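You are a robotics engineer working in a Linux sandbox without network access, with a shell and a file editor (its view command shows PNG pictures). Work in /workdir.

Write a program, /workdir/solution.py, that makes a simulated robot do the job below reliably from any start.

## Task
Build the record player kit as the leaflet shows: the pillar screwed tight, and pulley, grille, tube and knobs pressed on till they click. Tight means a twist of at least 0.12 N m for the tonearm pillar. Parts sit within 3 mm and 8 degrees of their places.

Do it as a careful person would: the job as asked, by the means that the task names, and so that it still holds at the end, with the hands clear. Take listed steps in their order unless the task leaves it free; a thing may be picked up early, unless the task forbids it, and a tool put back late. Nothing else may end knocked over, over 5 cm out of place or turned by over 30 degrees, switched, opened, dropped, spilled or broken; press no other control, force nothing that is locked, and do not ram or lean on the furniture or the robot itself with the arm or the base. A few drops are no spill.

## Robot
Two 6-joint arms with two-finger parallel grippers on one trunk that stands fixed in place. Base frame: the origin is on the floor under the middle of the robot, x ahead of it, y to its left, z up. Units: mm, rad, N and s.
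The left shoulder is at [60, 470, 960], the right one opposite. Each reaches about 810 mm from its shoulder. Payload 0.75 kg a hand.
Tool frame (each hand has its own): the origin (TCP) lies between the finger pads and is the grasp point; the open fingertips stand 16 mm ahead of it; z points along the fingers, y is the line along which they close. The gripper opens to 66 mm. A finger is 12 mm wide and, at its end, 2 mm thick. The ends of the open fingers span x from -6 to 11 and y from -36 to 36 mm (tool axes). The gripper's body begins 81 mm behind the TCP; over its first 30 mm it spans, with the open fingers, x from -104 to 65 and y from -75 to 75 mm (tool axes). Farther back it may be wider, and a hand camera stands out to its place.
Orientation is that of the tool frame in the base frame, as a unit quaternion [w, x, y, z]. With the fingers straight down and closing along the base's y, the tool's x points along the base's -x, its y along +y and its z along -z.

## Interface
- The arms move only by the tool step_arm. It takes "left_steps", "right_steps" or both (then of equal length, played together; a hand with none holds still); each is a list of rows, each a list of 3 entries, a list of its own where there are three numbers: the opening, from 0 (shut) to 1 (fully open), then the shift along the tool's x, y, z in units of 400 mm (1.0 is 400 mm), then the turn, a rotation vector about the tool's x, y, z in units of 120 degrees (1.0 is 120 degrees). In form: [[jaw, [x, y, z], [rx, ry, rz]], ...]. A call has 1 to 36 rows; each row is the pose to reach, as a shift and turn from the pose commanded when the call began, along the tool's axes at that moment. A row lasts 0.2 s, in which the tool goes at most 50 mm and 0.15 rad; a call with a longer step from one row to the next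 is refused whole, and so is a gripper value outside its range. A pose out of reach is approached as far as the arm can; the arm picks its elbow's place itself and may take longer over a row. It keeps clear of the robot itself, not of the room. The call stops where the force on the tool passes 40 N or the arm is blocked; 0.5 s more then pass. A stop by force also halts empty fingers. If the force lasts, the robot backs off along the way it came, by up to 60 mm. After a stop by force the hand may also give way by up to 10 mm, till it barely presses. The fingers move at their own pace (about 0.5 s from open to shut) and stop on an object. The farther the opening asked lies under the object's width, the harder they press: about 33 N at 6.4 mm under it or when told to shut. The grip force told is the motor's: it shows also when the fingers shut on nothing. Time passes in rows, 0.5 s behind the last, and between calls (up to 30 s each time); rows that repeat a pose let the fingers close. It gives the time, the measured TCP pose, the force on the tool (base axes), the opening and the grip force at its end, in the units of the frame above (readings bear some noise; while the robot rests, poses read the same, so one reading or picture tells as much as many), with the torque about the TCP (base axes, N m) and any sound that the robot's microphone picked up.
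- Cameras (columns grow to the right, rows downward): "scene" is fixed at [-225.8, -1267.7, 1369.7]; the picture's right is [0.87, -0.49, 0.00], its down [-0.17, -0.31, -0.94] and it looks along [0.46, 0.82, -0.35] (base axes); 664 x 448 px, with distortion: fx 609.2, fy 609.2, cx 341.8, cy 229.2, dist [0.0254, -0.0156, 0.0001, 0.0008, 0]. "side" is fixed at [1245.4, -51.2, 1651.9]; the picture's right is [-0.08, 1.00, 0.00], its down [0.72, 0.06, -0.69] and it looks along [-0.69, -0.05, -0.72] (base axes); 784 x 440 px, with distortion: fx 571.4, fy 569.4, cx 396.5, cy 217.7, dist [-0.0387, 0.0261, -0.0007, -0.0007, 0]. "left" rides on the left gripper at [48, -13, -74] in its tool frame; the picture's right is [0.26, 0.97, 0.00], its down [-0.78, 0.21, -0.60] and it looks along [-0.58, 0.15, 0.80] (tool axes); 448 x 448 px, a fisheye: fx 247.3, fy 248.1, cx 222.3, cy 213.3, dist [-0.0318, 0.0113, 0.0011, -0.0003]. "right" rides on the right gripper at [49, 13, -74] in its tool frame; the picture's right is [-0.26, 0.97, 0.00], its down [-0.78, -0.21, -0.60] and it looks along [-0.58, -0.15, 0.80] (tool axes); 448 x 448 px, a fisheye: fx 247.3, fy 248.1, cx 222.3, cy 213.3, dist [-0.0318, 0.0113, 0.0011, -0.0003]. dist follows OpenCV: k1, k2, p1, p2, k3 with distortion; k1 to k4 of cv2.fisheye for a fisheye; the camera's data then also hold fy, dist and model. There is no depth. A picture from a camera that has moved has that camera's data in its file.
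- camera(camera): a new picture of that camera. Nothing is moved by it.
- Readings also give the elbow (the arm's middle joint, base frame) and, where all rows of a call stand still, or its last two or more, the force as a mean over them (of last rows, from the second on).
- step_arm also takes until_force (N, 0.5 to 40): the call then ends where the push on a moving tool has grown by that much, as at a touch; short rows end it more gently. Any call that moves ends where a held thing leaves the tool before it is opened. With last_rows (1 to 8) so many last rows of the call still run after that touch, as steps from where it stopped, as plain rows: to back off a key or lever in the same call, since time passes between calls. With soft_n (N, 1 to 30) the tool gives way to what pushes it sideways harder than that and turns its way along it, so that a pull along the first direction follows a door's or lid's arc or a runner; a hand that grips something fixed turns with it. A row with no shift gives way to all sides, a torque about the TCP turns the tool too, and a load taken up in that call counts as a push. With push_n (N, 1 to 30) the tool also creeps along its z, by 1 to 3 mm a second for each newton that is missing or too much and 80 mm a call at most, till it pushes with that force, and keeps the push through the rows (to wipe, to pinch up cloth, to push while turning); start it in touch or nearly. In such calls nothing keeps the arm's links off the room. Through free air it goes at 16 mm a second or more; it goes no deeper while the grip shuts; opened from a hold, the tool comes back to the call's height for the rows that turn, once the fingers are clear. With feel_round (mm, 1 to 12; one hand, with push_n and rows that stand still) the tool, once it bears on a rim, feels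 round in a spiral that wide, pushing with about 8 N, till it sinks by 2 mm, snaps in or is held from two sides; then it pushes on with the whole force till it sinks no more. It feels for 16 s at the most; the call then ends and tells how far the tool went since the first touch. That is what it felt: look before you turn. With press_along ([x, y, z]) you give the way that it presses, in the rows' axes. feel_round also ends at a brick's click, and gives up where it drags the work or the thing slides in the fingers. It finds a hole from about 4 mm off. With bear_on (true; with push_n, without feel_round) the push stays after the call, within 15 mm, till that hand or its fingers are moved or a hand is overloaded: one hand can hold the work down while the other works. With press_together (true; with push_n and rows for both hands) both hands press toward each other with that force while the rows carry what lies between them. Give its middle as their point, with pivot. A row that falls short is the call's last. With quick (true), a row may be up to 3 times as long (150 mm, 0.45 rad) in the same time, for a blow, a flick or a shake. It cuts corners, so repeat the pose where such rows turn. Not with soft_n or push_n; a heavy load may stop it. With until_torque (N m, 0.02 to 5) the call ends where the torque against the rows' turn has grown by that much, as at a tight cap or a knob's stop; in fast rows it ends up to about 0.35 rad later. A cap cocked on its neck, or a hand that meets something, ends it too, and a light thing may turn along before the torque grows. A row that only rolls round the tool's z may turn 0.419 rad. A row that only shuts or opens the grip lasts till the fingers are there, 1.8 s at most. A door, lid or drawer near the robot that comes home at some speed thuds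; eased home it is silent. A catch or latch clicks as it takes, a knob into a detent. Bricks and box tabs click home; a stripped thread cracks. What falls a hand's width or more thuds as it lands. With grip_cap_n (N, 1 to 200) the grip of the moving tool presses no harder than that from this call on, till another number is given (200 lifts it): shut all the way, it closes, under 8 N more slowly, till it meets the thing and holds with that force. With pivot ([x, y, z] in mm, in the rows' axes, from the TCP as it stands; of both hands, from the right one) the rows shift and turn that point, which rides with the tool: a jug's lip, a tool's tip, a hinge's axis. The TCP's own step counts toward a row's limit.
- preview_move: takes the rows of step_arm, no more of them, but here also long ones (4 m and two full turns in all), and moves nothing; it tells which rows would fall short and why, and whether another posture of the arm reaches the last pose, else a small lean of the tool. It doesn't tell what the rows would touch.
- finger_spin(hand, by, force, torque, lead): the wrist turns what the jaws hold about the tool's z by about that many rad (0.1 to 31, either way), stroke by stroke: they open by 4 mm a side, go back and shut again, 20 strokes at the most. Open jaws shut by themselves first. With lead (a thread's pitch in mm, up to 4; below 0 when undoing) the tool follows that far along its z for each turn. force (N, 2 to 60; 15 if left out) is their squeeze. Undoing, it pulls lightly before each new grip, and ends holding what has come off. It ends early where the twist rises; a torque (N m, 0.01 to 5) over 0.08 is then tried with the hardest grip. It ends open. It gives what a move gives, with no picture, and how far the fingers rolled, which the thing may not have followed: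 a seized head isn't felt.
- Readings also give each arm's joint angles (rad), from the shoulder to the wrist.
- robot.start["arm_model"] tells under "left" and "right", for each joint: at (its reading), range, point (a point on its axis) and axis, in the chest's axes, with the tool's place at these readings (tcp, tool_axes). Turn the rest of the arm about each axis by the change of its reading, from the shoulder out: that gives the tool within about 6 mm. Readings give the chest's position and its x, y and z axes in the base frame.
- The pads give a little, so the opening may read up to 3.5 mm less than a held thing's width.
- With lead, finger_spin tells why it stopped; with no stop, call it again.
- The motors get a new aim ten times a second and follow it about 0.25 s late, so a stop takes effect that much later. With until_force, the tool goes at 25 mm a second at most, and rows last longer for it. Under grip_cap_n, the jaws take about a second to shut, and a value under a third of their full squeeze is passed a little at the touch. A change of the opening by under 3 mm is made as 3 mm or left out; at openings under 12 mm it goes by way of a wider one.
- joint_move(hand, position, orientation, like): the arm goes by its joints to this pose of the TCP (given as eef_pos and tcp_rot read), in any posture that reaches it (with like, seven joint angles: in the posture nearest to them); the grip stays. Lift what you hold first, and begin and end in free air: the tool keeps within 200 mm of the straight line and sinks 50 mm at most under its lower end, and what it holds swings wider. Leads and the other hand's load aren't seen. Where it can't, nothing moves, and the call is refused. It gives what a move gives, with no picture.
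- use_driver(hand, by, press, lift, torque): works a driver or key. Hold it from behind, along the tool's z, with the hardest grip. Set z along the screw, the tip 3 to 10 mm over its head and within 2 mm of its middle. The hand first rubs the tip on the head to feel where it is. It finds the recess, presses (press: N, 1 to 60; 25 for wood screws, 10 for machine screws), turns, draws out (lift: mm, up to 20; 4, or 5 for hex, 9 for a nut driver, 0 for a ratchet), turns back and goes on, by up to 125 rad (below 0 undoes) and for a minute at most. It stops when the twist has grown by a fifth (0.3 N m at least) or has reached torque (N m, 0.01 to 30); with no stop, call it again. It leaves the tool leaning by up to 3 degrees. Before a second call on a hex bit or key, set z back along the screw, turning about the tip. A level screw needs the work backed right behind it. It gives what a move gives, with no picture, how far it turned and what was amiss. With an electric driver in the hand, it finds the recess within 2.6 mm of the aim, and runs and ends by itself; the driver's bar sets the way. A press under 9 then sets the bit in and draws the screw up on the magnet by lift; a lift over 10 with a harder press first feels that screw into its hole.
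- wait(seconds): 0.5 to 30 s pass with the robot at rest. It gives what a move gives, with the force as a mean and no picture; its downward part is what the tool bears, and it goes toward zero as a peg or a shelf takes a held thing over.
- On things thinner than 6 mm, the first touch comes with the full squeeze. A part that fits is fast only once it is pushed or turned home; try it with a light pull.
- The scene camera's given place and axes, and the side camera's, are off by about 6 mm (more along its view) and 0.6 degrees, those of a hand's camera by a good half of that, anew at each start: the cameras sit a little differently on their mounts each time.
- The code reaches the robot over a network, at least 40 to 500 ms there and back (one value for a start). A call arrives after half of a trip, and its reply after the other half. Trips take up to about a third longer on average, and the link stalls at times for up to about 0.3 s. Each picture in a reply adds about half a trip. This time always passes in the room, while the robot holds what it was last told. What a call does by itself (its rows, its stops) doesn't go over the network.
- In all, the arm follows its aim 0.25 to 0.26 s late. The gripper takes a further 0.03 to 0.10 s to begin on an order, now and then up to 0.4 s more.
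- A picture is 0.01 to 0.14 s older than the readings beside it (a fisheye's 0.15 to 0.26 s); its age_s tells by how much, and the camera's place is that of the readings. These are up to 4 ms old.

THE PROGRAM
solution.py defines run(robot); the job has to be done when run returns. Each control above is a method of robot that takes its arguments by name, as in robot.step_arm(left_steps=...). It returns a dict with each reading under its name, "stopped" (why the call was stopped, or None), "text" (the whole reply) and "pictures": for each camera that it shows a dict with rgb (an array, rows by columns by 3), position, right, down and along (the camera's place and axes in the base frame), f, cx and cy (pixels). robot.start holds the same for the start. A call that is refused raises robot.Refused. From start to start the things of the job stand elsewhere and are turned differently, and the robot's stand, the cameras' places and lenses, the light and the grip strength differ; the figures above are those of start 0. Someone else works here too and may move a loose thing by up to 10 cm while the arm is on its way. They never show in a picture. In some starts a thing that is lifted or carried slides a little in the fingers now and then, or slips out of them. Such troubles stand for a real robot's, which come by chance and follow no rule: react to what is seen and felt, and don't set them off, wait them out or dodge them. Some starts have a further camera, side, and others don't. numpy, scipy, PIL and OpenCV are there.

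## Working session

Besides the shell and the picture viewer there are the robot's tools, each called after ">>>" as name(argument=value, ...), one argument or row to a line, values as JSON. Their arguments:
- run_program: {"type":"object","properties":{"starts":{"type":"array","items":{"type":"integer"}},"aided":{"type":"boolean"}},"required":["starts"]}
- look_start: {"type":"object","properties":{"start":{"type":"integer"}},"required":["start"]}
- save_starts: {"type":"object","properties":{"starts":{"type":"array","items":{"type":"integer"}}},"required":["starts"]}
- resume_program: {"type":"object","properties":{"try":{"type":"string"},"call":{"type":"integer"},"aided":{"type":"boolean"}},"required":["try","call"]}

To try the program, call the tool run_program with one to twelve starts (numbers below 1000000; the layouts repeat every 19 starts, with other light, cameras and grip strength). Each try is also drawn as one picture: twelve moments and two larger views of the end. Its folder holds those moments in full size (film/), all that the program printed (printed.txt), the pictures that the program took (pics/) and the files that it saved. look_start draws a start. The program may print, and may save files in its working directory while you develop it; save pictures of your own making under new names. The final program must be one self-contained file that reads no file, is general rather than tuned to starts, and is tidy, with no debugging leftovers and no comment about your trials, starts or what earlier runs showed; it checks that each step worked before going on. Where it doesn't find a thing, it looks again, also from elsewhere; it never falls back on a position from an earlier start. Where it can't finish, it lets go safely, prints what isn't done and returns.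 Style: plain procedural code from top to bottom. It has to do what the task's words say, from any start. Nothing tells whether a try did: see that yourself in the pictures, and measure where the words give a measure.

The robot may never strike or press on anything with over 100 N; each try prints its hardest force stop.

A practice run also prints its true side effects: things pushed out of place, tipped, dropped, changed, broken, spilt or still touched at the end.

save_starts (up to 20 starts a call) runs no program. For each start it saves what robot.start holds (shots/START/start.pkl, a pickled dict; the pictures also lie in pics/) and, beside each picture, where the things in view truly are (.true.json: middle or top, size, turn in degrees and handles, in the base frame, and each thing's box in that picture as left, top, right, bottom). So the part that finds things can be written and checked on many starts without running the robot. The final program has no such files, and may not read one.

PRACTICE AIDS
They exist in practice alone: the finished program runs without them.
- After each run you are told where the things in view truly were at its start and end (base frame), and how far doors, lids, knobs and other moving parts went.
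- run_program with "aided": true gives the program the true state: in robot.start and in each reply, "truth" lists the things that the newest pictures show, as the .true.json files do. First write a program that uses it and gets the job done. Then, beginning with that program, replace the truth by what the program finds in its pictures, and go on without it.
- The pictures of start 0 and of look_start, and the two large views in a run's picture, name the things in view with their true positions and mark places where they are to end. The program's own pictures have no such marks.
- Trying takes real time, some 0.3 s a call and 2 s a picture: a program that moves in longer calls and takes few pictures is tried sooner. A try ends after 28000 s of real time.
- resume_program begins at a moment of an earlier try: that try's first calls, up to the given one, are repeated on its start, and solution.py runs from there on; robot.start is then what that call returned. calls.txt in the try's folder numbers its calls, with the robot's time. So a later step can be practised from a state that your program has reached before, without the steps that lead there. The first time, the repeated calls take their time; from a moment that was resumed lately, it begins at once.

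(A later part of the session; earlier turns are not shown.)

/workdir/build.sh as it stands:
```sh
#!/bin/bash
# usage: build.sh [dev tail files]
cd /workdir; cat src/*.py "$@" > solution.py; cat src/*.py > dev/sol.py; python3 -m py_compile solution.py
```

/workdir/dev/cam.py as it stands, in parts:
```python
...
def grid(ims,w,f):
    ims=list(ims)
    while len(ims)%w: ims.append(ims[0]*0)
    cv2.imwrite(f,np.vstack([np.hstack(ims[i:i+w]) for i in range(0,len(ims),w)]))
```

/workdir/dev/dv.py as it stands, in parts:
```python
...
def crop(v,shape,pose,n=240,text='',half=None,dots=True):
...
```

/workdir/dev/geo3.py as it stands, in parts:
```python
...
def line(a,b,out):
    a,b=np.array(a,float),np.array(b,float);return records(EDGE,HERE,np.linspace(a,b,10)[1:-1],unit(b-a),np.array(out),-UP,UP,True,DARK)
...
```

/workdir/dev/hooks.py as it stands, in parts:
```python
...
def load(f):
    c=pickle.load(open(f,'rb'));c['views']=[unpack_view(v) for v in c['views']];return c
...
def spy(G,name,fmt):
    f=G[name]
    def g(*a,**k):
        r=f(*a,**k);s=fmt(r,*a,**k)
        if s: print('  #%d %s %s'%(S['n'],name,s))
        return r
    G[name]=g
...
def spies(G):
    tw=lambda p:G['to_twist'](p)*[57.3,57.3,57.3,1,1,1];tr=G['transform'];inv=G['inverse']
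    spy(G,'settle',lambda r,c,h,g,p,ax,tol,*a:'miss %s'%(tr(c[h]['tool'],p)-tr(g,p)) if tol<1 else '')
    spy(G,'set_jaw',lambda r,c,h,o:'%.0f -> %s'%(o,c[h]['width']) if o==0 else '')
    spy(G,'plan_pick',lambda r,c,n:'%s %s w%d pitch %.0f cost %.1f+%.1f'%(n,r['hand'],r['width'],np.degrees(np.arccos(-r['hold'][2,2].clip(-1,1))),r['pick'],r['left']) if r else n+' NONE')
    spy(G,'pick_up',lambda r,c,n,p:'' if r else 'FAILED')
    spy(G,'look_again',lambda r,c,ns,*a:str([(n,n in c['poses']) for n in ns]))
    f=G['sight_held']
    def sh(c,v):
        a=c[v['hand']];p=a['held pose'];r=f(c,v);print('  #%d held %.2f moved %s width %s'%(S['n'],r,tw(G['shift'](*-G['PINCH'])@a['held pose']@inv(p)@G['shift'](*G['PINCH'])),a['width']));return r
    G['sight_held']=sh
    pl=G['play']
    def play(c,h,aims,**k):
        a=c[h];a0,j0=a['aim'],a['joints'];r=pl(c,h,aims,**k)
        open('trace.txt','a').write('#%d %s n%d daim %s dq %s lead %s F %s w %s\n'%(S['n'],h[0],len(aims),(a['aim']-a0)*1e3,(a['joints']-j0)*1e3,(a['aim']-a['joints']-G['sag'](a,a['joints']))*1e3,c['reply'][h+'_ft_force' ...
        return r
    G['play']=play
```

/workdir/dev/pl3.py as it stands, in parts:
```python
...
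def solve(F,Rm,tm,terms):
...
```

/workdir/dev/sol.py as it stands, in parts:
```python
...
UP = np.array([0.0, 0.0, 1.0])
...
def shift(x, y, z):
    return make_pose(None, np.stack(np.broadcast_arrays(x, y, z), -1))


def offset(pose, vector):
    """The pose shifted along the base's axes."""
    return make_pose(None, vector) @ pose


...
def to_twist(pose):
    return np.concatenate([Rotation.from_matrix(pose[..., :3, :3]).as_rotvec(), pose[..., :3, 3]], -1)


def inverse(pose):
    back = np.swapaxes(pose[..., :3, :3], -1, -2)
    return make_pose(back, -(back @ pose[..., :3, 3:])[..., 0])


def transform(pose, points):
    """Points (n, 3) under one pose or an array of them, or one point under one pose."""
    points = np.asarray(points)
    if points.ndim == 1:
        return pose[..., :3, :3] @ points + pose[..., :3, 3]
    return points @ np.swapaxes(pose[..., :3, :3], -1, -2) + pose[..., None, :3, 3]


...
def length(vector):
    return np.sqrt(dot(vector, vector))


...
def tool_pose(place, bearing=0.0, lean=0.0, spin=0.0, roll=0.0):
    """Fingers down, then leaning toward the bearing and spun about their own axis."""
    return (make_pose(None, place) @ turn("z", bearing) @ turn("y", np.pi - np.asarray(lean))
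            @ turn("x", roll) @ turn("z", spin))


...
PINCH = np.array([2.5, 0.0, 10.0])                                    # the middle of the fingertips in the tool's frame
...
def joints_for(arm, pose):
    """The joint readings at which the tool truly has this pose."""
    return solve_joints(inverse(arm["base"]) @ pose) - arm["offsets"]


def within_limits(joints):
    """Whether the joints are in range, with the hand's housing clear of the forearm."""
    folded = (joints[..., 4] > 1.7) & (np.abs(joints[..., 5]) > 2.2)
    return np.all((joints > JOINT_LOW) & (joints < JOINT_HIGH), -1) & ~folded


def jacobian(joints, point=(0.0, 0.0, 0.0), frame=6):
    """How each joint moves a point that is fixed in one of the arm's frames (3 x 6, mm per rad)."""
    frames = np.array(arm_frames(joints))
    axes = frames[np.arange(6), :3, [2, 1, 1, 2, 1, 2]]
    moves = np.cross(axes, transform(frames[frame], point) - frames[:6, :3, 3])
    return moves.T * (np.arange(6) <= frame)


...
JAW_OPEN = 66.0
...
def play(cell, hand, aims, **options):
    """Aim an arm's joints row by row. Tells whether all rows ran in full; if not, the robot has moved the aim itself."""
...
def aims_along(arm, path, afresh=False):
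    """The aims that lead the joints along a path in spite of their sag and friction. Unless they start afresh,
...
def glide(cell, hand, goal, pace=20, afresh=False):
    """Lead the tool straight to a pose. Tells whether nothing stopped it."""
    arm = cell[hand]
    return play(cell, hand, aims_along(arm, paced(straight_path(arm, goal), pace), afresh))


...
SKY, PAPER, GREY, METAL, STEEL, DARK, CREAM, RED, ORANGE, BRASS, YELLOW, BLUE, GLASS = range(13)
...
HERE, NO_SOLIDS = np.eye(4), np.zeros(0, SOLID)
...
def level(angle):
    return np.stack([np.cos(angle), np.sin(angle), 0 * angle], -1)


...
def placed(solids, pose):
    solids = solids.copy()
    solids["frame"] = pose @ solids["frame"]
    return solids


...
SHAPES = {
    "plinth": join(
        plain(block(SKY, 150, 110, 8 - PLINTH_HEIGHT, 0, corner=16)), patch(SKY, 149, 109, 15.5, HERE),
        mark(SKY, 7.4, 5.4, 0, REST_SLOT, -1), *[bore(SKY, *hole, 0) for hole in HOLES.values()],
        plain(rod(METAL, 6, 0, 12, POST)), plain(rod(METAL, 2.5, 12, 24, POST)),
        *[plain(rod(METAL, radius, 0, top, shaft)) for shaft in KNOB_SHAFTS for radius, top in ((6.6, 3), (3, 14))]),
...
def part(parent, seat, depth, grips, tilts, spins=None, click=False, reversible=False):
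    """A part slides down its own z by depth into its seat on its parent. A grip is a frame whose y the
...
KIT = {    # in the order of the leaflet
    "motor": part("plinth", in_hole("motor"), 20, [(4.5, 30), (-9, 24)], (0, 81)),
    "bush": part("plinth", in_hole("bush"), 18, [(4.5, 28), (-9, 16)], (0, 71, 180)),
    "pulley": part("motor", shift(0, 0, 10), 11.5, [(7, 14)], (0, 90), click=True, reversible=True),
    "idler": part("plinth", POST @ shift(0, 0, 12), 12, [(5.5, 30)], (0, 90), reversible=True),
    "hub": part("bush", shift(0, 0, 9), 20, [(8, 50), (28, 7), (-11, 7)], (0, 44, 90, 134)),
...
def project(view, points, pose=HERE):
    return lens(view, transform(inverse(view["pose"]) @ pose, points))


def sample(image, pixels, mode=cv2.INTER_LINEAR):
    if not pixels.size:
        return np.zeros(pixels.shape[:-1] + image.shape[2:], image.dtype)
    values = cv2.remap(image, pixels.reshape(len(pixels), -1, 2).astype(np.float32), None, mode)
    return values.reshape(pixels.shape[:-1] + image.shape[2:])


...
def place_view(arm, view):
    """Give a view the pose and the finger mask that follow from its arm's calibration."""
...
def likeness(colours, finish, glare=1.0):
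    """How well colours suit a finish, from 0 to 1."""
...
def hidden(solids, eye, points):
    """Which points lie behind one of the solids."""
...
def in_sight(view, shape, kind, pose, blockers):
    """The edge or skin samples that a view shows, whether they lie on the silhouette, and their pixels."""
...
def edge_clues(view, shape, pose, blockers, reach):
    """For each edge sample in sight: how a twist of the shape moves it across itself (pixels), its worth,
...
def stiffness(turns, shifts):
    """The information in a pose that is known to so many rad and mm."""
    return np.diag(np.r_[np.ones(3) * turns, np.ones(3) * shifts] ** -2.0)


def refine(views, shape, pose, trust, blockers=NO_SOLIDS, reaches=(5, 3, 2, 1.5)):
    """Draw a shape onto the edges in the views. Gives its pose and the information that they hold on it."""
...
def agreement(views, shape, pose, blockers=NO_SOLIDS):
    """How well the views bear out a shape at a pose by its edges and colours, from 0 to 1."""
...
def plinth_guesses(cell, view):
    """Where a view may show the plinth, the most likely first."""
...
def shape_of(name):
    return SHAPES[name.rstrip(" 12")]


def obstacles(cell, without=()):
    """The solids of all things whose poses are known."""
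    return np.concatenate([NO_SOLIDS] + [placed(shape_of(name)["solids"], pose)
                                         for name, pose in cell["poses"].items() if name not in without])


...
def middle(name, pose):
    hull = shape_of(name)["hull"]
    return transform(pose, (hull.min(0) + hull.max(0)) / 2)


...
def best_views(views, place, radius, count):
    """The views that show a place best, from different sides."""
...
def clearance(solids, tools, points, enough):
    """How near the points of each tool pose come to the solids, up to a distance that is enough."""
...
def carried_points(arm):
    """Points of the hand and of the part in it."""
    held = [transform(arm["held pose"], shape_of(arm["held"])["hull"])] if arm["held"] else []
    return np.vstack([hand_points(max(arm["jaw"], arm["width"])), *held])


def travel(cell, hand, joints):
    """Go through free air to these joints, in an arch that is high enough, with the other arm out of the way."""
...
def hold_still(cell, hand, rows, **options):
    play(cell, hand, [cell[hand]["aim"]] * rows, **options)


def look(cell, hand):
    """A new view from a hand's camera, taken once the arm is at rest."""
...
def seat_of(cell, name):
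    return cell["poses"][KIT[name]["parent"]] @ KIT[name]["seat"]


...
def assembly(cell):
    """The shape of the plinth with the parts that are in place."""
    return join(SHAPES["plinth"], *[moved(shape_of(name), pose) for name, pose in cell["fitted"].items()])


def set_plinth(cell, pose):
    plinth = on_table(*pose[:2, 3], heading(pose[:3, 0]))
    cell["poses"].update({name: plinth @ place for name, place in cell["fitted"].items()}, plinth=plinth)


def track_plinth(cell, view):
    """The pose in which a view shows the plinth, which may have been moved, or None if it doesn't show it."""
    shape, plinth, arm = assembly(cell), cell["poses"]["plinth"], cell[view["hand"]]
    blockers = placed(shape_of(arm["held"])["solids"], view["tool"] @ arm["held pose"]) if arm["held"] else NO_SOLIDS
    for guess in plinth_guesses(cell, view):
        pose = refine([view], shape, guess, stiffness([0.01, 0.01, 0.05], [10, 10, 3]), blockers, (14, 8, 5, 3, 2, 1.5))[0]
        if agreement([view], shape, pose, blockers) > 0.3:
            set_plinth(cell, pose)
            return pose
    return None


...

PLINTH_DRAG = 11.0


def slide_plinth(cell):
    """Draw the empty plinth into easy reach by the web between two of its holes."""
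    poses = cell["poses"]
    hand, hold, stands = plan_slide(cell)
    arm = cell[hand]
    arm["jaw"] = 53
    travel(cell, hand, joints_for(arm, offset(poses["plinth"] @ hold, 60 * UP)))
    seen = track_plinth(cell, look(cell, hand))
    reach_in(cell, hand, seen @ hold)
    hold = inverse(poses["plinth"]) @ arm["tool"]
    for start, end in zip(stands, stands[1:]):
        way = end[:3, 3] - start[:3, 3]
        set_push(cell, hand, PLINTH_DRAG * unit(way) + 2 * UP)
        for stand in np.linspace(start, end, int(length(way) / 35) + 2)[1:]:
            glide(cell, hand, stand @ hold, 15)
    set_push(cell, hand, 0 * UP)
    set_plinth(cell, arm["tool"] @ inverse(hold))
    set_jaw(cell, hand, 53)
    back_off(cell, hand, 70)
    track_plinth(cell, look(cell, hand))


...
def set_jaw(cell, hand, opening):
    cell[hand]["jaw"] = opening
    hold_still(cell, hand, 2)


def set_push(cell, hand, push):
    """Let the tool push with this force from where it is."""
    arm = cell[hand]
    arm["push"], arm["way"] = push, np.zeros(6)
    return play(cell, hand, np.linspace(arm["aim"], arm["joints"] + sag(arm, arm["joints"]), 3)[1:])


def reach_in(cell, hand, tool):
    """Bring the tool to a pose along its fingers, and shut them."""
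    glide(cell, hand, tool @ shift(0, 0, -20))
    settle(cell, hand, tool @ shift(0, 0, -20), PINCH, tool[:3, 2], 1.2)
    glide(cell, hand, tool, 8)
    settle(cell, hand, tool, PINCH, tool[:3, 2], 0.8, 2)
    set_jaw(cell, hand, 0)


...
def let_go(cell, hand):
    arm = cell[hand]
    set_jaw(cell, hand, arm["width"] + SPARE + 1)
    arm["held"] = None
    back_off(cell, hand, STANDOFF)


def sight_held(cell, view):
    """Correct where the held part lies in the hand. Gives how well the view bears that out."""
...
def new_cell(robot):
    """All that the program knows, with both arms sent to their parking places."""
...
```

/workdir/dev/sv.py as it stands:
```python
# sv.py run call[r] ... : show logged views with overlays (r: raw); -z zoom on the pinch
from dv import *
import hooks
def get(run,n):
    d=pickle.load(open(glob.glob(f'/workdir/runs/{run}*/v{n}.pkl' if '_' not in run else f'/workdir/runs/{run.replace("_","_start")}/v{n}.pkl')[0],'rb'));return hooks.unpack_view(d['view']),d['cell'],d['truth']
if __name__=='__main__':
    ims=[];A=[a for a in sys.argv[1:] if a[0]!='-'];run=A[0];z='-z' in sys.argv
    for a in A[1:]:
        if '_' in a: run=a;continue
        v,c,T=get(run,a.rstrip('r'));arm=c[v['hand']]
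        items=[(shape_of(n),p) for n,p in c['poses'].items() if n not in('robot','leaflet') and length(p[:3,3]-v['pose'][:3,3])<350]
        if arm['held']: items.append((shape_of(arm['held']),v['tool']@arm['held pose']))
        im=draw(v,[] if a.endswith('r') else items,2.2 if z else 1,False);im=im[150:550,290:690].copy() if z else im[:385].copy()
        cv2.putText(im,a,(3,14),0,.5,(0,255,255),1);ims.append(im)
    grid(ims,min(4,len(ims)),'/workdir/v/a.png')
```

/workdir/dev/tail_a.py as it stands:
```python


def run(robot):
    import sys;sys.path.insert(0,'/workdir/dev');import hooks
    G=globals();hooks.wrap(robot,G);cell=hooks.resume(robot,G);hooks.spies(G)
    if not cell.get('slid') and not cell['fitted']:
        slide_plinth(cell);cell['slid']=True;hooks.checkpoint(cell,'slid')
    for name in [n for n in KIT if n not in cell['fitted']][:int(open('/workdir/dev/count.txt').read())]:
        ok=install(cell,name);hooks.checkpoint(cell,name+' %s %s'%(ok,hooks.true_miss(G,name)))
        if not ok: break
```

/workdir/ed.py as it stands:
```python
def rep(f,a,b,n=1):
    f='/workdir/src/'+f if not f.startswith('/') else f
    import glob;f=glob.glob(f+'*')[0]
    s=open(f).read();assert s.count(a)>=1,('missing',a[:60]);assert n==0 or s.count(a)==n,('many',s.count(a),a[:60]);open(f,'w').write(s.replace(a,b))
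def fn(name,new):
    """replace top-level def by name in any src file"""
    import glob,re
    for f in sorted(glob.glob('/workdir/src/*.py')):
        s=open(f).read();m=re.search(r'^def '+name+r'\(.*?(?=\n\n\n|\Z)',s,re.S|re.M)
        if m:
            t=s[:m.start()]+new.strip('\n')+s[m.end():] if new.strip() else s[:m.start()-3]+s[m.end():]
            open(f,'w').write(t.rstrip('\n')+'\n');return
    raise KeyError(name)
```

View /workdir/v/a.png

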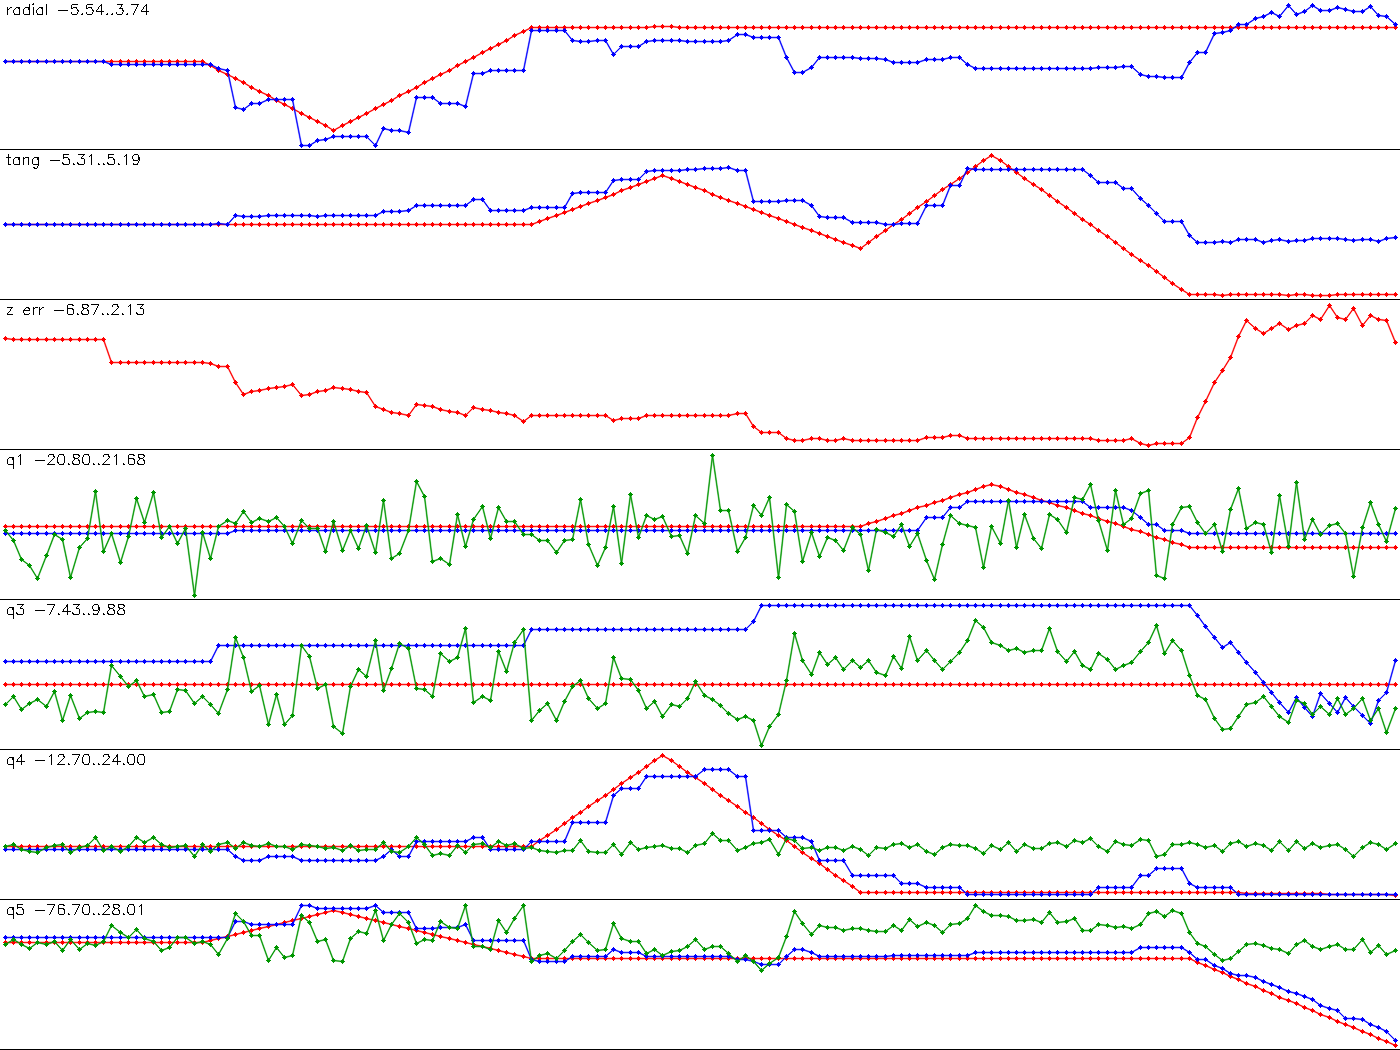

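```bash
cd /workdir && cat > dev/tail_b.py <<'E'


def run(robot):
    import pickle
    np.set_printoptions(precision=1,suppress=True,linewidth=220)
    cell=new_cell(robot);h='right';a=cell[h];rng=np.random.default_rng(1);P=np.diag([1,1,0.]);out={}
    for trial in range(6):
        goal=tool_pose([rng.uniform(250,380),rng.uniform(-120,60),850],1.05+rng.uniform(-.9,.9),rng.uniform(0.1,.7),rng.uniform(-1,1))
        if not within_limits(joints_for(a,goal)): continue
        for mode,gain,stepmm in(('A',.6,1.),('B',.6,2.),('C',.35,1.5),('I',0,0)):
            glide(cell,h,offset(goal,[rng.uniform(-5,5),rng.uniform(-5,5),50]),afresh=True);E=[]
            if mode=='I':
                q=joints_for(a,goal);q0=joints_for(a,offset(goal,12*UP))+[.015,0,0,0,0,0];q0[3]=q[3]+np.sign(q0[3]-q[3])*max(abs(q0[3]-q[3]),.02);fix=np.zeros(6)
                for k in range(4):
                    play(cell,h,aims_along(a,[q0,q0]+[q+(q0-q)*s+fix for s in(.6,.3,.1,0)],True))
                    miss=P@(goal[:3,3]-a['tool'][:3,3]);E.append(length(miss));fix+=joints_for(a,offset(goal,miss*(1 if k==0 else .6)))-q
                for k in range(3):
                    play(cell,h,[a['aim']+joints_for(a,offset(goal,-1.5*UP))-q]);E.append(length(P@(goal[:3,3]-a['tool'][:3,3])))
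            else:
                glide(cell,h,offset(goal,15*UP),12);q=joints_for(a,goal);ease=np.array([0,0,0.02,1,1,0])
                for k in range(11):
                    miss=P@(goal[:3,3]-a['tool'][:3,3]);E.append(length(miss));M=P@jacobian(a['joints'])
                    play(cell,h,[a['aim']+joints_for(a,offset(a['tool'],-stepmm*UP))-a['joints']+gain*ease*(np.linalg.solve(M*ease@M.T+20*np.eye(3),miss)@M)])
            out.setdefault(mode,[]).append(E)
    for m,E in out.items(): print(m,'rms',np.sqrt(np.mean(np.square(E),0)),'max',np.max(E,0),len(E))
E
./build.sh dev/tail_b.py
```

```text
(no output)
```

>>> run_program(
  starts=[0,2],
  aided=true,
)

```text
start 0: the program ran to its end; ended at 261 s after 237 calls; force stops 0; side effects: none; picture: runs/017_start0/film.png
truly, at the start (base frame, mm): player plinth middle [550.0, 70.0, 772.0], turned -90.0 degrees; brass bearing bush middle [514.0, 237.0, 752.0], turned -27.0 degrees; small motor middle [444.0, 231.0, 755.0], turned -3.0 degrees; rubber idler wheel middle [511.0, -314.0, 751.0], turned -91.0 degrees; drive hub middle [447.0, 339.0, 770.0], turned 48.0 degrees; turntable platter middle [600.0, 380.0, 765.0], turned 0.0 degrees; singles adapter middle [440.0, -333.0, 751.0], turned -90.0 degrees; forked arm rest middle [590.0, -210.0, 782.0], turned -90.0 degrees; tonearm middle [547.0, -145.0, 764.0], turned -90.0 degrees; counterweight middle [519.0, -92.0, 749.0], turned -11.0 degrees; pickup cartridge middle [569.0, -262.0, 758.0], turned -180.0 degrees; small speaker middle [724.0, -314.0, 755.0], turned 152.0 degrees; motor pulley middle [623.0, -220.0, 753.0], turned 31.0 degrees; tonearm pillar middle [690.0, -222.0, 757.0], turned 114.0 degrees; speaker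 grille middle [590.0, -333.0, 753.0], turned -90.0 degrees; amplifier tube middle [681.0, -156.0, 756.0], turned 51.0 degrees
truly, at the end (base frame, mm): player plinth middle [550.0, 70.0, 772.0], turned -90.0 degrees; brass bearing bush middle [514.0, 237.0, 752.0], turned -27.0 degrees; small motor middle [444.0, 231.0, 755.0], turned -3.0 degrees; rubber idler wheel middle [511.0, -314.0, 751.0], turned -91.0 degrees; drive hub middle [447.0, 339.0, 770.0], turned 48.0 degrees; turntable platter middle [600.0, 380.0, 765.0], turned 0.0 degrees; singles adapter middle [440.0, -333.0, 751.0], turned -90.0 degrees; forked arm rest middle [590.0, -210.0, 782.0], turned -90.0 degrees; tonearm middle [547.0, -145.0, 764.0], turned -90.0 degrees; counterweight middle [519.0, -92.0, 749.0], turned -11.0 degrees; pickup cartridge middle [569.0, -262.0, 758.0], turned -180.0 degrees; small speaker middle [724.0, -314.0, 755.0], turned 152.0 degrees; motor pulley middle [623.0, -220.0, 753.0], turned 31.0 degrees; tonearm pillar middle [690.0, -222.0, 757.0], turned 114.0 degrees; speaker grille middle [590.0, -333.0, 753.0], turned -90.0 degrees; amplifier tube middle [681.0, -156.0, 756.0], turned 51.0 degrees
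A rms [1.2 1.  0.8 0.7 1.  0.6 0.7 0.6 0.7 0.6 0.7] max [1.8 1.7 1.1 1.  1.4 0.9 1.1 1.  0.9 0.8 0.9] 5
B rms [1.4 1.1 0.7 0.9 0.8 1.1 1.  1.1 0.7 0.6 0.5] max [2.3 1.8 1.2 1.6 0.9 1.3 1.4 1.6 1.3 0.7 0.7] 5
C rms [1.6 1.5 1.3 0.9 0.7 1.1 0.9 0.8 0.7 0.5 0.8] max [2.4 2.2 1.6 1.6 1.1 2.2 1.3 1.3 0.8 0.7 1. ] 5
I rms [1.4 0.6 1.  0.7 0.8 0.8 1. ] max [2.  0.9 1.5 0.9 1.2 1.  1.1] 5

start 2: the program ran to its end; ended at 359 s after 237 calls; force stops 0; side effects: none; picture: runs/017_start2/film.png
truly, at the start (base frame, mm): player plinth middle [546.0, 12.0, 772.0], turned 3.0 degrees; brass bearing bush middle [477.0, 347.0, 759.0], turned -25.0 degrees; small motor middle [476.0, 216.0, 766.0], turned 113.0 degrees; rubber idler wheel middle [515.0, -433.0, 751.0], turned -90.0 degrees; drive hub middle [489.0, 291.0, 770.0], turned -36.0 degrees; turntable platter middle [611.0, 276.0, 765.0], turned 1.0 degrees; singles adapter middle [440.0, -433.0, 751.0], turned -90.0 degrees; forked arm rest middle [590.0, -310.0, 782.0], turned -90.0 degrees; tonearm middle [547.0, -245.0, 764.0], turned -90.0 degrees; counterweight middle [678.0, -169.0, 752.0], turned 128.0 degrees; pickup cartridge middle [540.0, -376.0, 758.0], turned -85.0 degrees; small speaker middle [724.0, -432.0, 751.0], turned -73.0 degrees; motor pulley middle [680.0, -227.0, 753.0], turned 7.0 degrees; tonearm pillar middle [556.0, -158.0, 751.0], turned -72.0 degrees; speaker grille middle [590.0, -433.0, 753.0], turned -90.0 degrees; amplifier tube middle [628.0, -367.0, 757.0], turned -37.0 degrees
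truly, at the end (base frame, mm): player plinth middle [546.0, 12.0, 772.0], turned 3.0 degrees; brass bearing bush middle [477.0, 347.0, 759.0], turned -25.0 degrees; small motor middle [476.0, 216.0, 766.0], turned 113.0 degrees; rubber idler wheel middle [515.0, -433.0, 751.0], turned -90.0 degrees; drive hub middle [489.0, 291.0, 770.0], turned -36.0 degrees; turntable platter middle [611.0, 276.0, 765.0], turned 1.0 degrees; singles adapter middle [440.0, -433.0, 751.0], turned -90.0 degrees; forked arm rest middle [590.0, -310.0, 782.0], turned -90.0 degrees; tonearm middle [547.0, -245.0, 764.0], turned -90.0 degrees; counterweight middle [678.0, -169.0, 752.0], turned 128.0 degrees; pickup cartridge middle [540.0, -376.0, 758.0], turned -85.0 degrees; small speaker middle [724.0, -432.0, 751.0], turned -73.0 degrees; motor pulley middle [680.0, -227.0, 753.0], turned 7.0 degrees; tonearm pillar middle [556.0, -158.0, 751.0], turned -72.0 degrees; speaker grille middle [590.0, -433.0, 753.0], turned -90.0 degrees; amplifier tube middle [628.0, -367.0, 757.0], turned -37.0 degrees
A rms [1.3 1.1 0.9 0.9 0.7 0.6 0.7 0.5 0.6 0.8 0.5] max [2.  1.6 1.  1.2 1.2 0.8 1.1 0.9 1.2 1.4 1. ] 5
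B rms [1.2 1.1 0.8 0.7 0.9 0.7 0.8 1.2 0.7 0.8 0.8] max [1.6 1.7 1.  0.9 1.4 1.1 1.  1.9 1.  1.5 1.6] 5
C rms [0.9 1.2 0.8 0.8 0.2 0.4 0.5 0.5 0.6 0.6 0.6] max [1.2 2.1 1.3 1.5 0.4 0.6 0.7 0.8 0.8 0.8 1. ] 5
I rms [1.1 1.4 1.  0.9 0.9 0.7 0.8] max [1.3 2.6 1.5 1.3 1.3 1.  1.1] 5
```

```bash
cd /workdir/dev && python3 - <<'E'
from sv import *
for run,n in(('013',222),('012',259),('012',256),('012',230),('012',201),('012',176)):
    v,c,T=get(run,n);arm=c[v['hand']];sh=assembly(c);bl=placed(shape_of(arm["held"])["solids"], v["tool"] @ arm["held pose"])
    p0=c['poses']['plinth'];p,I=refine([v], sh, p0, stiffness([0.01, 0.01, 0.05], [10, 10, 3]), bl, (14, 8, 5, 3, 2, 1.5))
    _,w,o,s=edge_clues(v,sh,p,bl,2);sk,_,px,_=in_sight(v,sh,'skin',p,bl);col=sample(v['rgb'],px)
    print(n,to_twist(inverse(p0)@p)*[57,57,57,1,1,1],'edges %.2f'%(w@(s*np.exp(-.5*o**2)).max(1)/w.sum()),len(w),'skin %.2f'%likeness(col,sk['finish']).mean(),np.median(col[sk['finish']==SKY],0),np.sqrt(np.diag(np.linalg.inv(I)))*[57,57,57,1,1,1],arm['gain'],arm['tint'])
E
python3 sv.py 013 222 012_0 259 230 201
```

```text
222 [-0.   0.2 -1.3  3.1 -1.4  1.6] edges 0.35 107 skin 0.84 [0.3 0.4 0.4] [0.6 0.9 0.2 0.3 0.4 2.1] 0.0029778515 [1. 1. 1.]
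259 [ 0.1 -0.   0.   0.  -0.2  0.1] edges 0.35 200 skin 0.73 [0.4 0.5 0.5] [0.1 0.1 0.1 0.1 0.1 0.2] 0.0030508123 [1. 1. 1.]
256 [ 0.1  0.1  0.7 -2.4  0.1  0.2] edges 0.57 231 skin 0.87 [0.6 0.6 0.7] [0.1 0.1 0.  0.1 0.1 0.2] 0.0030272072 [1. 1. 1.]
230 [1.3 0.7 0.4 0.7 1.  3.2] edges 0.61 79 skin 0.95 [0.4 0.4 0.5] [0.2 0.3 0.1 0.1 0.2 0.7] 0.0030050224 [1. 1. 1.]
201 [-0.1  0.1 -0.  -0.  -0.2 -0.1] edges 0.62 151 skin 0.84 [0.4 0.5 0.6] [0.1 0.1 0.1 0.1 0.1 0.2] 0.003110821 [1. 1. 1.]
176 [-0.1  0.  -0.   0.1  0.  -0.2] edges 0.58 74 skin 0.62 [0.3 0.4 0.4] [0.3 0.2 0.1 0.1 0.2 0.6] 0.0028086181 [1. 1. 1.]
```

View /workdir/v/a.png

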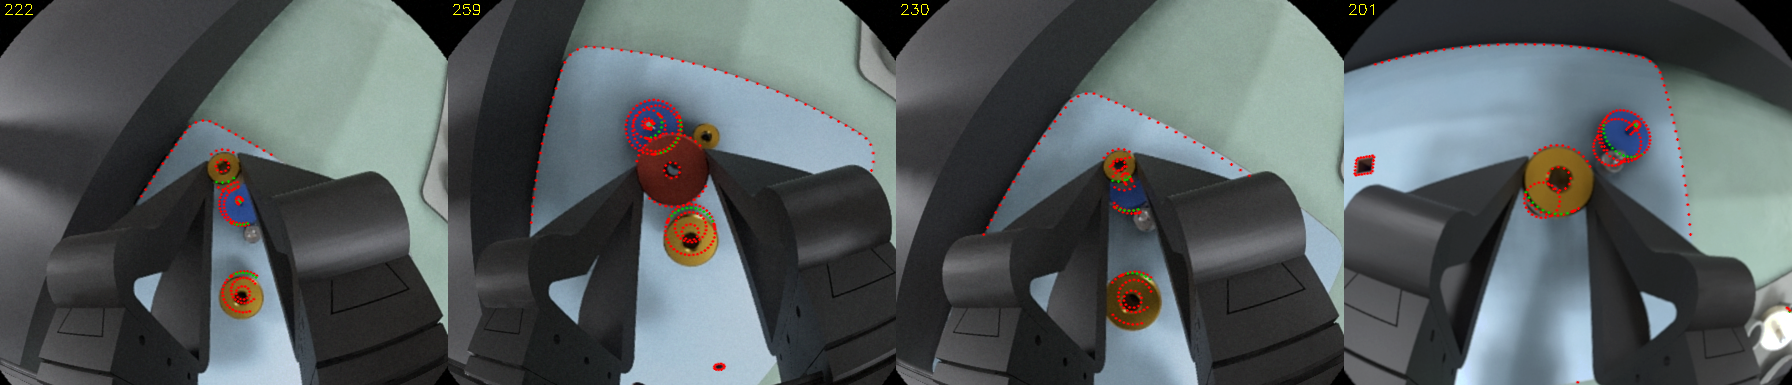

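```bash
cd /workdir && python3 - <<'E'
from ed import *
fn('settle','''
def steer(cell, hand, goal, point, axis, pace, slack=6):
    """Edge a point of the tool along an axis to its goal, a step at a time, while the wrist keeps it in line.
    The aim goes no more than slack past the goal. Gives how far the point still has to go."""
    arm, ease, across = cell[hand], np.array([0, 0, 0.02, 1, 1, 0]), np.eye(3) - np.outer(axis, axis)
    miss = transform(goal, point) - transform(arm["tool"], point)
    budget = miss @ axis + slack
    while miss @ axis > 0.6 and budget > 0:
        stride = np.clip(miss @ axis, 1.5, pace)
        moves = across @ jacobian(arm["joints"] + arm["offsets"], point)
        sideways = 0.45 * ease * (np.linalg.solve(moves * ease @ moves.T + 200 * np.eye(3), across @ miss) @ moves)
        onward = joints_for(arm, offset(arm["tool"], stride * axis)) - arm["joints"]
        budget = budget - stride if play(cell, hand, [arm["aim"] + onward + np.clip(sideways, -0.01, 0.01)]) else 0
        miss = transform(goal, point) - transform(arm["tool"], point)
    return miss @ axis
''')
rep('70','plint\n\n\nPLINTH_DRAG','plinth\n\nPLINTH_DRAG')
fn('reach_in','''
def reach_in(cell, hand, tool):
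    """Bring the tool to a pose along its fingers, and shut them."""
    glide(cell, hand, tool @ shift(0, 0, -24), afresh=True)
    steer(cell, hand, tool, PINCH, tool[:3, 2], 5)
    set_jaw(cell, hand, 0)
''')
fn('track_plinth','''
def held_solids(arm):
    return placed(shape_of(arm["held"])["solids"], arm["tool"] @ arm["held pose"]) if arm["held"] else NO_SOLIDS


def track_plinth(cell, view):
    """The pose in which a view shows the plinth, which may have been moved, or None if it doesn't show it."""
    shape, blockers = assembly(cell), held_solids(cell[view["hand"]])
    for guess in plinth_guesses(cell, view):
        pose = refine([view], shape, guess, stiffness([0.004, 0.004, 0.05], [10, 10, 2]), blockers, (14, 8, 5, 3, 2, 1.5))[0]
        if agreement([view], shape, pose, blockers) > 0.3:
            set_plinth(cell, pose)
            return pose
    return None
''')
fn('put_in','''
def peek_pose(cell, hand, tool, spot):
    """The tool pose nearest to a given one from which the camera sees a spot past the fingers and the held part."""
    arm = cell[hand]
    view = dict(arm["open view"], joints=arm["joints"], width=arm["width"])
    place_view(arm, view)
    ring = spot + 14 * level(np.arange(8) * np.pi / 4)
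    tools = offset(tool, (np.arange(0, 260, 10)[:, None, None] * level(np.arange(16) * np.pi / 8)).reshape(-1, 3))
    tools = tools[within_limits(joints_for(arm, tools)) & (clearance(obstacles(cell), tools, carried_points(arm), 12) > 10)]
    for peek in tools:
        points = transform(arm["tool"] @ inverse(peek), ring)
        if sample(view["free"], project(view, points)).all() and not hidden(held_solids(arm), view["pose"][:3, 3], points).any():
            return peek
    return tool


def put_in(cell, hand, pose):
    arm = cell[hand]
    name = arm["held"]
    kit, place, axis = KIT[name], inverse(cell["poses"]["plinth"]) @ pose, -seat_of(cell, name)[:3, 2]
    hover = offset(pose @ inverse(arm["held pose"]), -(kit["depth"] + 35) * axis)
    travel(cell, hand, joints_for(arm, peek_pose(cell, hand, hover, pose[:3, 3])))
    view = look(cell, hand)
    sight_held(cell, view)
    plinth = track_plinth(cell, view)
    for gap in (30, 11):
        glide(cell, hand, offset(plinth @ place @ inverse(arm["held pose"]), -(kit["depth"] + gap) * axis), 14, afresh=True)
    view = look(cell, hand)
    sight_held(cell, view)
    p2 = refine([view], assembly(cell), plinth, stiffness(0.002, 0.4), held_solids(arm), (3, 2, 1.5))[0]
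    print("seat moved", (p2 @ place - plinth @ place)[:3, 3])
    tool, point = p2 @ place @ inverse(arm["held pose"]), arm["held pose"][:3, 3]
    togo = lambda: transform(arm["tool"], point) - transform(tool, point)
    short = steer(cell, hand, offset(tool, (4 - kit["depth"]) * axis), point, axis, 1.8)
    print("entry", togo() + kit["depth"] * axis)
    if short > 2:
        hold_still(cell, hand, 2, push_n=10, feel_round=4, press_along=(axis @ arm["read"][:3, :3]).tolist())
        arm["aim"], arm["astray"] = arm["joints"], True
        print("felt", togo())
    steer(cell, hand, offset(tool, axis), point, axis, 6)
    print("left to go", togo())
    for force in (10, 20, 30):
        if not kit["click"] and -togo() @ axis < 1:
            break
        set_push(cell, hand, force * axis)
        print("pressed", force, togo(), cell["reply"][hand + "_ft_force"])
        if "click" in cell["reply"]["text"]:
            break
    set_push(cell, hand, 0 * UP)
    let_go(cell, hand)
    cell["fitted"][name] = inverse(cell["poses"]["plinth"]) @ seat_of(cell, name) if kit["round"] else place
    set_plinth(cell, cell["poses"]["plinth"])
    arm["jaw"] = JAW_OPEN
    look(cell, hand)
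    return True
''')
s=open('dev/hooks.py').read()
s=s.replace("""    spy(G,'settle',lambda r,c,h,g,p,ax,tol,*a:'miss %s'%(tr(c[h]['tool'],p)-tr(g,p)) if tol<1 else '')
    spy(G,'set_jaw',lambda r,c,h,o:'%.0f -> %s'%(o,c[h]['width']) if o==0 else '')""","""    spy(G,'reach_in',lambda r,c,h,g:'miss %s width %s'%(tr(inv(g)@c[h]['tool'],G['PINCH'])-G['PINCH'],c[h]['width']))""")
open('dev/hooks.py','w').write(s)
E
echo 6 > dev/count.txt; ./build.sh dev/tail_a.py
```

```text
(no output)
```

>>> resume_program(
  try="012_start0",
  call=186,
  aided=true,
)

```text
start 0: the program crashed; ended at 495 s after 189 calls; force stops 0; side effects: player platter is still touched; picture: runs/018_start0/film.png
truly, at the start (base frame, mm): player plinth middle [550.0, 70.0, 772.0], turned -90.0 degrees; brass bearing bush middle [514.0, 237.0, 752.0], turned -27.0 degrees; small motor middle [444.0, 231.0, 755.0], turned -3.0 degrees; rubber idler wheel middle [511.0, -314.0, 751.0], turned -91.0 degrees; drive hub middle [447.0, 339.0, 770.0], turned 48.0 degrees; turntable platter middle [600.0, 380.0, 765.0], turned 0.0 degrees; singles adapter middle [440.0, -333.0, 751.0], turned -90.0 degrees; forked arm rest middle [590.0, -210.0, 782.0], turned -90.0 degrees; tonearm middle [547.0, -145.0, 764.0], turned -90.0 degrees; counterweight middle [519.0, -92.0, 749.0], turned -11.0 degrees; pickup cartridge middle [569.0, -262.0, 758.0], turned -180.0 degrees; small speaker middle [724.0, -314.0, 755.0], turned 152.0 degrees; motor pulley middle [623.0, -220.0, 753.0], turned 31.0 degrees; tonearm pillar middle [690.0, -222.0, 757.0], turned 114.0 degrees; speaker grille middle [590.0, -333.0, 753.0], turned -90.0 degrees; amplifier tube middle [681.0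, -156.0, 756.0], turned 51.0 degrees
truly, at the end (base frame, mm): player plinth middle [294.0, 42.0, 772.0], turned -91.0 degrees; brass bearing bush middle [290.0, 97.0, 789.0], turned -158.0 degrees; small motor middle [260.0, 148.0, 781.0], turned -73.0 degrees; rubber idler wheel middle [278.0, 135.0, 798.0], turned 81.0 degrees; drive hub middle [343.0, 64.0, 805.0], turned -59.0 degrees; turntable platter middle [177.0, -12.0, 865.0], turned -151.0 degrees; singles adapter middle [440.0, -333.0, 751.0], turned -90.0 degrees; forked arm rest middle [590.0, -210.0, 782.0], turned -90.0 degrees; tonearm middle [547.0, -145.0, 764.0], turned -90.0 degrees; counterweight middle [518.0, -94.0, 749.0], turned -10.0 degrees; pickup cartridge middle [569.0, -262.0, 758.0], turned -180.0 degrees; small speaker middle [724.0, -314.0, 755.0], turned 152.0 degrees; motor pulley middle [260.0, 148.0, 797.0], turned 75.0 degrees; tonearm pillar middle [690.0, -222.0, 757.0], turned 114.0 degrees; speaker grille middle [590.0, -333.0, 753.0], turned -90.0 degrees; amplifier tube middle [681.0, -156.0, 756.0], turned 51.0 degrees
0.27 moved [ 0.1  0.2  0.2 -0.2  0.1  0.4] width 12.8
seat moved [ 0.   0.1 -0.1]
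entry [ 0.4  0.3 -3.5]
left to go [ 0.   1.1 -0.3]
pressed 10 [ 0.   1.1 -0.3] [-0.6, -2.1, 8.0]
pressed 20 [ 0.3  1.  -0.8] [-0.6, -2.1, 17.1]
  #265 step_arm {'heard': 'snap'}
pressed 30 [-0.1  0.8 -2.5] [2.4, 1.9, 22.0]
== pulley True TRUE [-105.4  -35.8   17. ] tilt 0: call 269, clock 354, cpu 2, real 106
  #270 plan_pick idler right w30 pitch 22 cost 0.2+0.2
  #280 reach_in miss [ 0.4 -0.2 -0.2] width 28.9
  #284 held 0.66 moved [-0.1 -0.7 -0.  -0.4  0.1  0.3] width 28.9
  #288 held 0.51 moved [-0.  -1.1 -0.  -0.1  0.   0.2] width 28.9
seat moved [ 0.  -0.  -0.2]
entry [ 0.2 -0.5 -9.3]
left to go [0.5 0.2 0.1]
== idler True TRUE [-92.7 -17.6  18. ] tilt 0: call 310, clock 402, cpu 3, real 156
  #311 plan_pick hub left w50 pitch 22 cost 0.2+0.2
  #322 reach_in miss [0.5 0.2 0.7] width 48.4
  #326 held 0.48 moved [-0.   1.2 -0.   0.4  0.  -1.1] width 48.4
  #330 held 0.53 moved [-0.1 -0.1 -0.1 -0.   0.  -0. ] width 48.4
seat moved [0.2 0.1 0.1]
entry [5.4 1.5 2.1]
  #345 step_arm {'the left tool went since the first touch': [1.8, -0.6, -3.1]}
  #345 the left tool went since the first touch: [1.8, -0.6, -3.1]
felt [ 6.8  1.4 19.3]
left to go [12.1 -2.7 13.8]
pressed 10 [20.2 -8.7 12.5] [-3.5, 5.2, 7.9]
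pressed 20 [ 26.6 -15.1  10.5] [-5.1, 6.1, 19.0]
pressed 30 [ 33.3 -24.2   9.8] [-7.9, 8.1, 27.7]
== hub True TRUE [-22.9  48.6  25. ] tilt 43: call 359, clock 473, cpu 4, real 257
  #360 plan_pick platter left w43 pitch 0 cost 0.6+0.0
  #371 reach_in miss [-0.6  0.5  1.2] width 43.9
  #375 held 0.53 moved [ 0.1 -0.4 -0.3  0.9  0.1 -1.5] width 43.9
Traceback (most recent call last):
  File "solution.py", line 1606, in run
    ok=install(cell,name);hooks.checkpoint(cell,name+' %s %s'%(ok,hooks.true_miss(G,name)))
  File "solution.py", line 1583, in install
    elif put_in(cell, hand, pose):
         ~~~~~~^^^^^^^^^^^^^^^^^^
  File "solution.py", line 1536, in put_in
    glide(cell, hand, offset(plinth @ place @ inverse(arm["held pose"]), -(kit["depth"] + gap) * axis), 14, afresh=True)
                             ~~~~~~~^~~~~~~
ValueError: matmul: Input operand 0 does not have enough dimensions (has 0, gufunc core with signature (n?,k),(k,m?)->(n?,m?) requires 1)
```

```bash
cd /workdir && cut -c1-400 runs/018_start0/printed.txt | head -40
```

```text
resume /workdir/runs/012_start0/ck186.pkl 186 0.3
  #186 plan_pick bush left w28 pitch 45 cost 0.3+0.6
  #197 reach_in miss [-0.2 -1.1  1.4] width 26.6
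  #201 held 0.45 moved [ 0.1  1.4  0.2 -0.9  0.3  1.4] width 26.6
  #205 held 0.47 moved [ 0.1 -1.7  0.2  0.1  0.1  0. ] width 26.6
seat moved [ 0.2 -0.2  0.2]
entry [ 0.7 -0.5 -3.7]
left to go [-2.7  0.6  8.9]
pressed 10 [-4.4  1.6  6. ] [1.7, 1.1, 10.5]
pressed 20 [-4.2  1.4  3.8] [-4.7, 7.7, 20.2]
pressed 30 [-5.2  1.6  0.9] [-6.8, 10.8, 33.6]
== bush True TRUE [-56.9  -6.    8. ] tilt 48: call 224, clock 302, cpu 2, real 49
  #225 plan_pick pulley right w14 pitch 45 cost 0.9+0.9
  #238 reach_in miss [0.2 0.1 0.4] width 12.8
  #242 held 0.30 moved [ 0.1 -2.9  0.1 -0.6  0.1  0.8] width 12.8
  #246 held 0.27 moved [ 0.1  0.2  0.2 -0.2  0.1  0.4] width 12.8
seat moved [ 0.   0.1 -0.1]
entry [ 0.4  0.3 -3.5]
left to go [ 0.   1.1 -0.3]
pressed 10 [ 0.   1.1 -0.3] [-0.6, -2.1, 8.0]
pressed 20 [ 0.3  1.  -0.8] [-0.6, -2.1, 17.1]
  #265 step_arm {'heard': 'snap'}
pressed 30 [-0.1  0.8 -2.5] [2.4, 1.9, 22.0]
== pulley True TRUE [-105.4  -35.8   17. ] tilt 0: call 269, clock 354, cpu 2, real 106
  #270 plan_pick idler right w30 pitch 22 cost 0.2+0.2
  #280 reach_in miss [ 0.4 -0.2 -0.2] width 28.9
  #284 held 0.66 moved [-0.1 -0.7 -0.  -0.4  0.1  0.3] width 28.9
  #288 held 0.51 moved [-0.  -1.1 -0.  -0.1  0.   0.2] width 28.9
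seat moved [ 0.  -0.  -0.2]
entry [ 0.2 -0.5 -9.3]
left to go [0.5 0.2 0.1]
== idler True TRUE [-92.7 -17.6  18. ] tilt 0: call 310, clock 402, cpu 3, real 156
  #311 plan_pick hub left w50 pitch 22 cost 0.2+0.2
  #322 reach_in miss [0.5 0.2 0.7] width 48.4
  #326 held 0.48 moved [-0.   1.2 -0.   0.4  0.  -1.1] width 48.4
  #330 held 0.53 moved [-0.1 -0.1 -0.1 -0.   0.  -0. ] width 48.4
seat moved [0.2 0.1 0.1]
entry [5.4 1.5 2.1]
  #345 step_arm {'the left tool went since the first touch': [1.8, -0.6, -3.1]}
  #345 the left tool went since the first touch: [1.8, -0.6, -3.1]
```

```bash
cd /workdir/dev && python3 - <<'E'
from sv import *
ims=[]
for s in(3,4,10):
    cell=hooks.load(f'cell{s}.pkl');p=pickle.load(open(f'found{s}.pkl','rb'))['bush']
    for v in best_views(cell['views'],middle('bush',p),20,2): ims.append(crop(v,SHAPES['bush'],p,250,str(s)))
for run,n in(('018',188),('018',201),('018',225),('018',242),('018',284),('012',209)):
    v,c,T=get(run,n);ims.append(crop(v,SHAPES['bush'],c['poses'].get('bush',seat_of(c,'bush')),250,str(n),dots=n in(188,),half=30))
grid(ims,6,'/workdir/v/a.png')
E
sed -n '/#20[6-9]\|#21\|#22[0-4]/p' ../runs/018_start0/trace.txt | tr -s ' ' | cut -d' ' -f1-3,10- | cut -c1-150 | tail -14; grep -o '"name": "brass[^}]*' ../shots/2/*side.true.json ../shots/2/pics/*side.true.json 2>/dev/null | head -1
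```

```text
#211 l n1 1.2] dq [-0.7 6.5 -2.7 8.1 -0.5 1.9] lead [ 5.3 8.7 11.8 0.8 -11. 3.7] F [-2.9, 2.8, 0.6] w 26.6
#212 l n1 1.2] dq [-0.2 1.2 1.2 2. -6.2 -0.9] lead [ 5.4 10.9 10.4 -2.9 -10.9 5.8] F [-2.1, 2.2, 1.3] w 26.6
#213 l n1 1. ] dq [ 1. -0.6 1.5 -6.6 -11. 1.7] lead [ 4.4 14.3 8.7 1.4 -4.3 5.1] F [0.3, -1.5, 1.2] w 26.6
#214 l n1 3.9] dq [ 0.6 2.6 -3.8 -1.3 3. 4.4] lead [ 3.8 22.9 11.6 3.1 -14.5 4.7] F [-0.7, 0.7, 8.3] w 26.6
#215 l n1 3.9] dq [ 2.3 -1.3 3.4 -4.1 -2.9 3.7] lead [ 1.5 35.4 7.3 7.4 -18.3 4.9] F [-0.4, 2.1, 15.2] w 26.6
#216 l n1 3.9] dq [ 0.6 2.7 -2.6 -3. 3. 2.6] lead [ 0.9 43.9 9. 10.4 -27.9 6.2] F [0.2, 4.0, 18.9] w 26.6
#217 l n1 4. ] dq [-0.4 13. 3. -7.6 2.9 6.8] lead [ 1.3 42.2 4.9 18.6 -37.7 3.3] F [-6.7, 7.5, 19.8] w 27.3
#218 l n2 2.6 -3.3] dq [-1.9 4.3 4.8 1.1 -2.4 -1.1] lead [ 1.9 -4.3 -4.7 -1.1 2.6 1.2] F [1.7, 1.1, 10.5] w 26.6
#219 l n2 -38. -1.1] dq [ -1.3 -2.2 7.5 4.1 -13.1 -0.3] lead [ 1.3 2.1 -7.6 -3.9 12.6 0.4] F [-4.7, 7.7, 20.2] w 26.6
#220 l n2 -47.7 -0.3] dq [ -2.1 -5.1 16.5 3.4 -19.2 -0.4] lead [ 2.1 5.1 -16.6 -3.2 18.5 0.5] F [-6.8, 10.8, 33.6] w 26.6
#221 l n2 86.2 -0.5] dq [-0.5 -3. 4.7 -0.2 -1.8 0.3] lead [ 0.5 3. -4.8 0.2 1.8 -0.3] F [-2.8, 3.1, -1.8] w 26.6
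#222 l n2 0.] dq [ 0.2 1. -1.3 -4. 3. 0.3] lead [ 0.4 2. -3.5 4.2 -1.2 -0.5] F [-2.0, 1.9, -0.2] w 36.4
#223 l n5 186.9 -54.9] dq [ 28.8 72.7 -273.4 -3.1 190. -52.9] lead [ 4.4 13.6 1.4 -0.5 -4. -2.5] F [-8.9, 7.0, 1.1] w 36.4
#224 l n1 0.] dq [ 0. 0.2 -0.9 -1.7 -0.5 -0.1] lead [ 4.4 13.4 2.4 1.2 -3.5 -2.4] F [-7.7, 7.8, 0.9] w 66.0
../shots/2/pics/000_side.true.json:"name": "brass bearing bush", "centre": [477.0, 347.0, 759.0], "size": [28.0, 28.0, 27.0], "yaw": -25.0, "tilt": 0, "foot_top_z": [746.0, 773.0], "box": [315, 123, 325, 134]Traceback (most recent call last):
  File "<stdin>", line 7, in <module>
  File "/workdir/dev/sv.py", line 5, in get
    d=pickle.load(open(glob.glob(f'/workdir/runs/{run}*/v{n}.pkl' if '_' not in run else f'/workdir/runs/{run.replace("_","_start")}/v{n}.pkl')[0],'rb'));return hooks.unpack_view(d['view']),d['cell'],d['truth']
                       ~~~~~~~~~~~~~~~~~~~~~~~~~~~~~~~~~~~~~~~~~~~~~~~~~~~~~~~~~~~~~~~~~~~~~~~~~~~~~~~~~~~~~~~~~~~~~~~~~~~~~~~~~~~~~~~~~~~~~~~~^^^
IndexError: list index out of range
```

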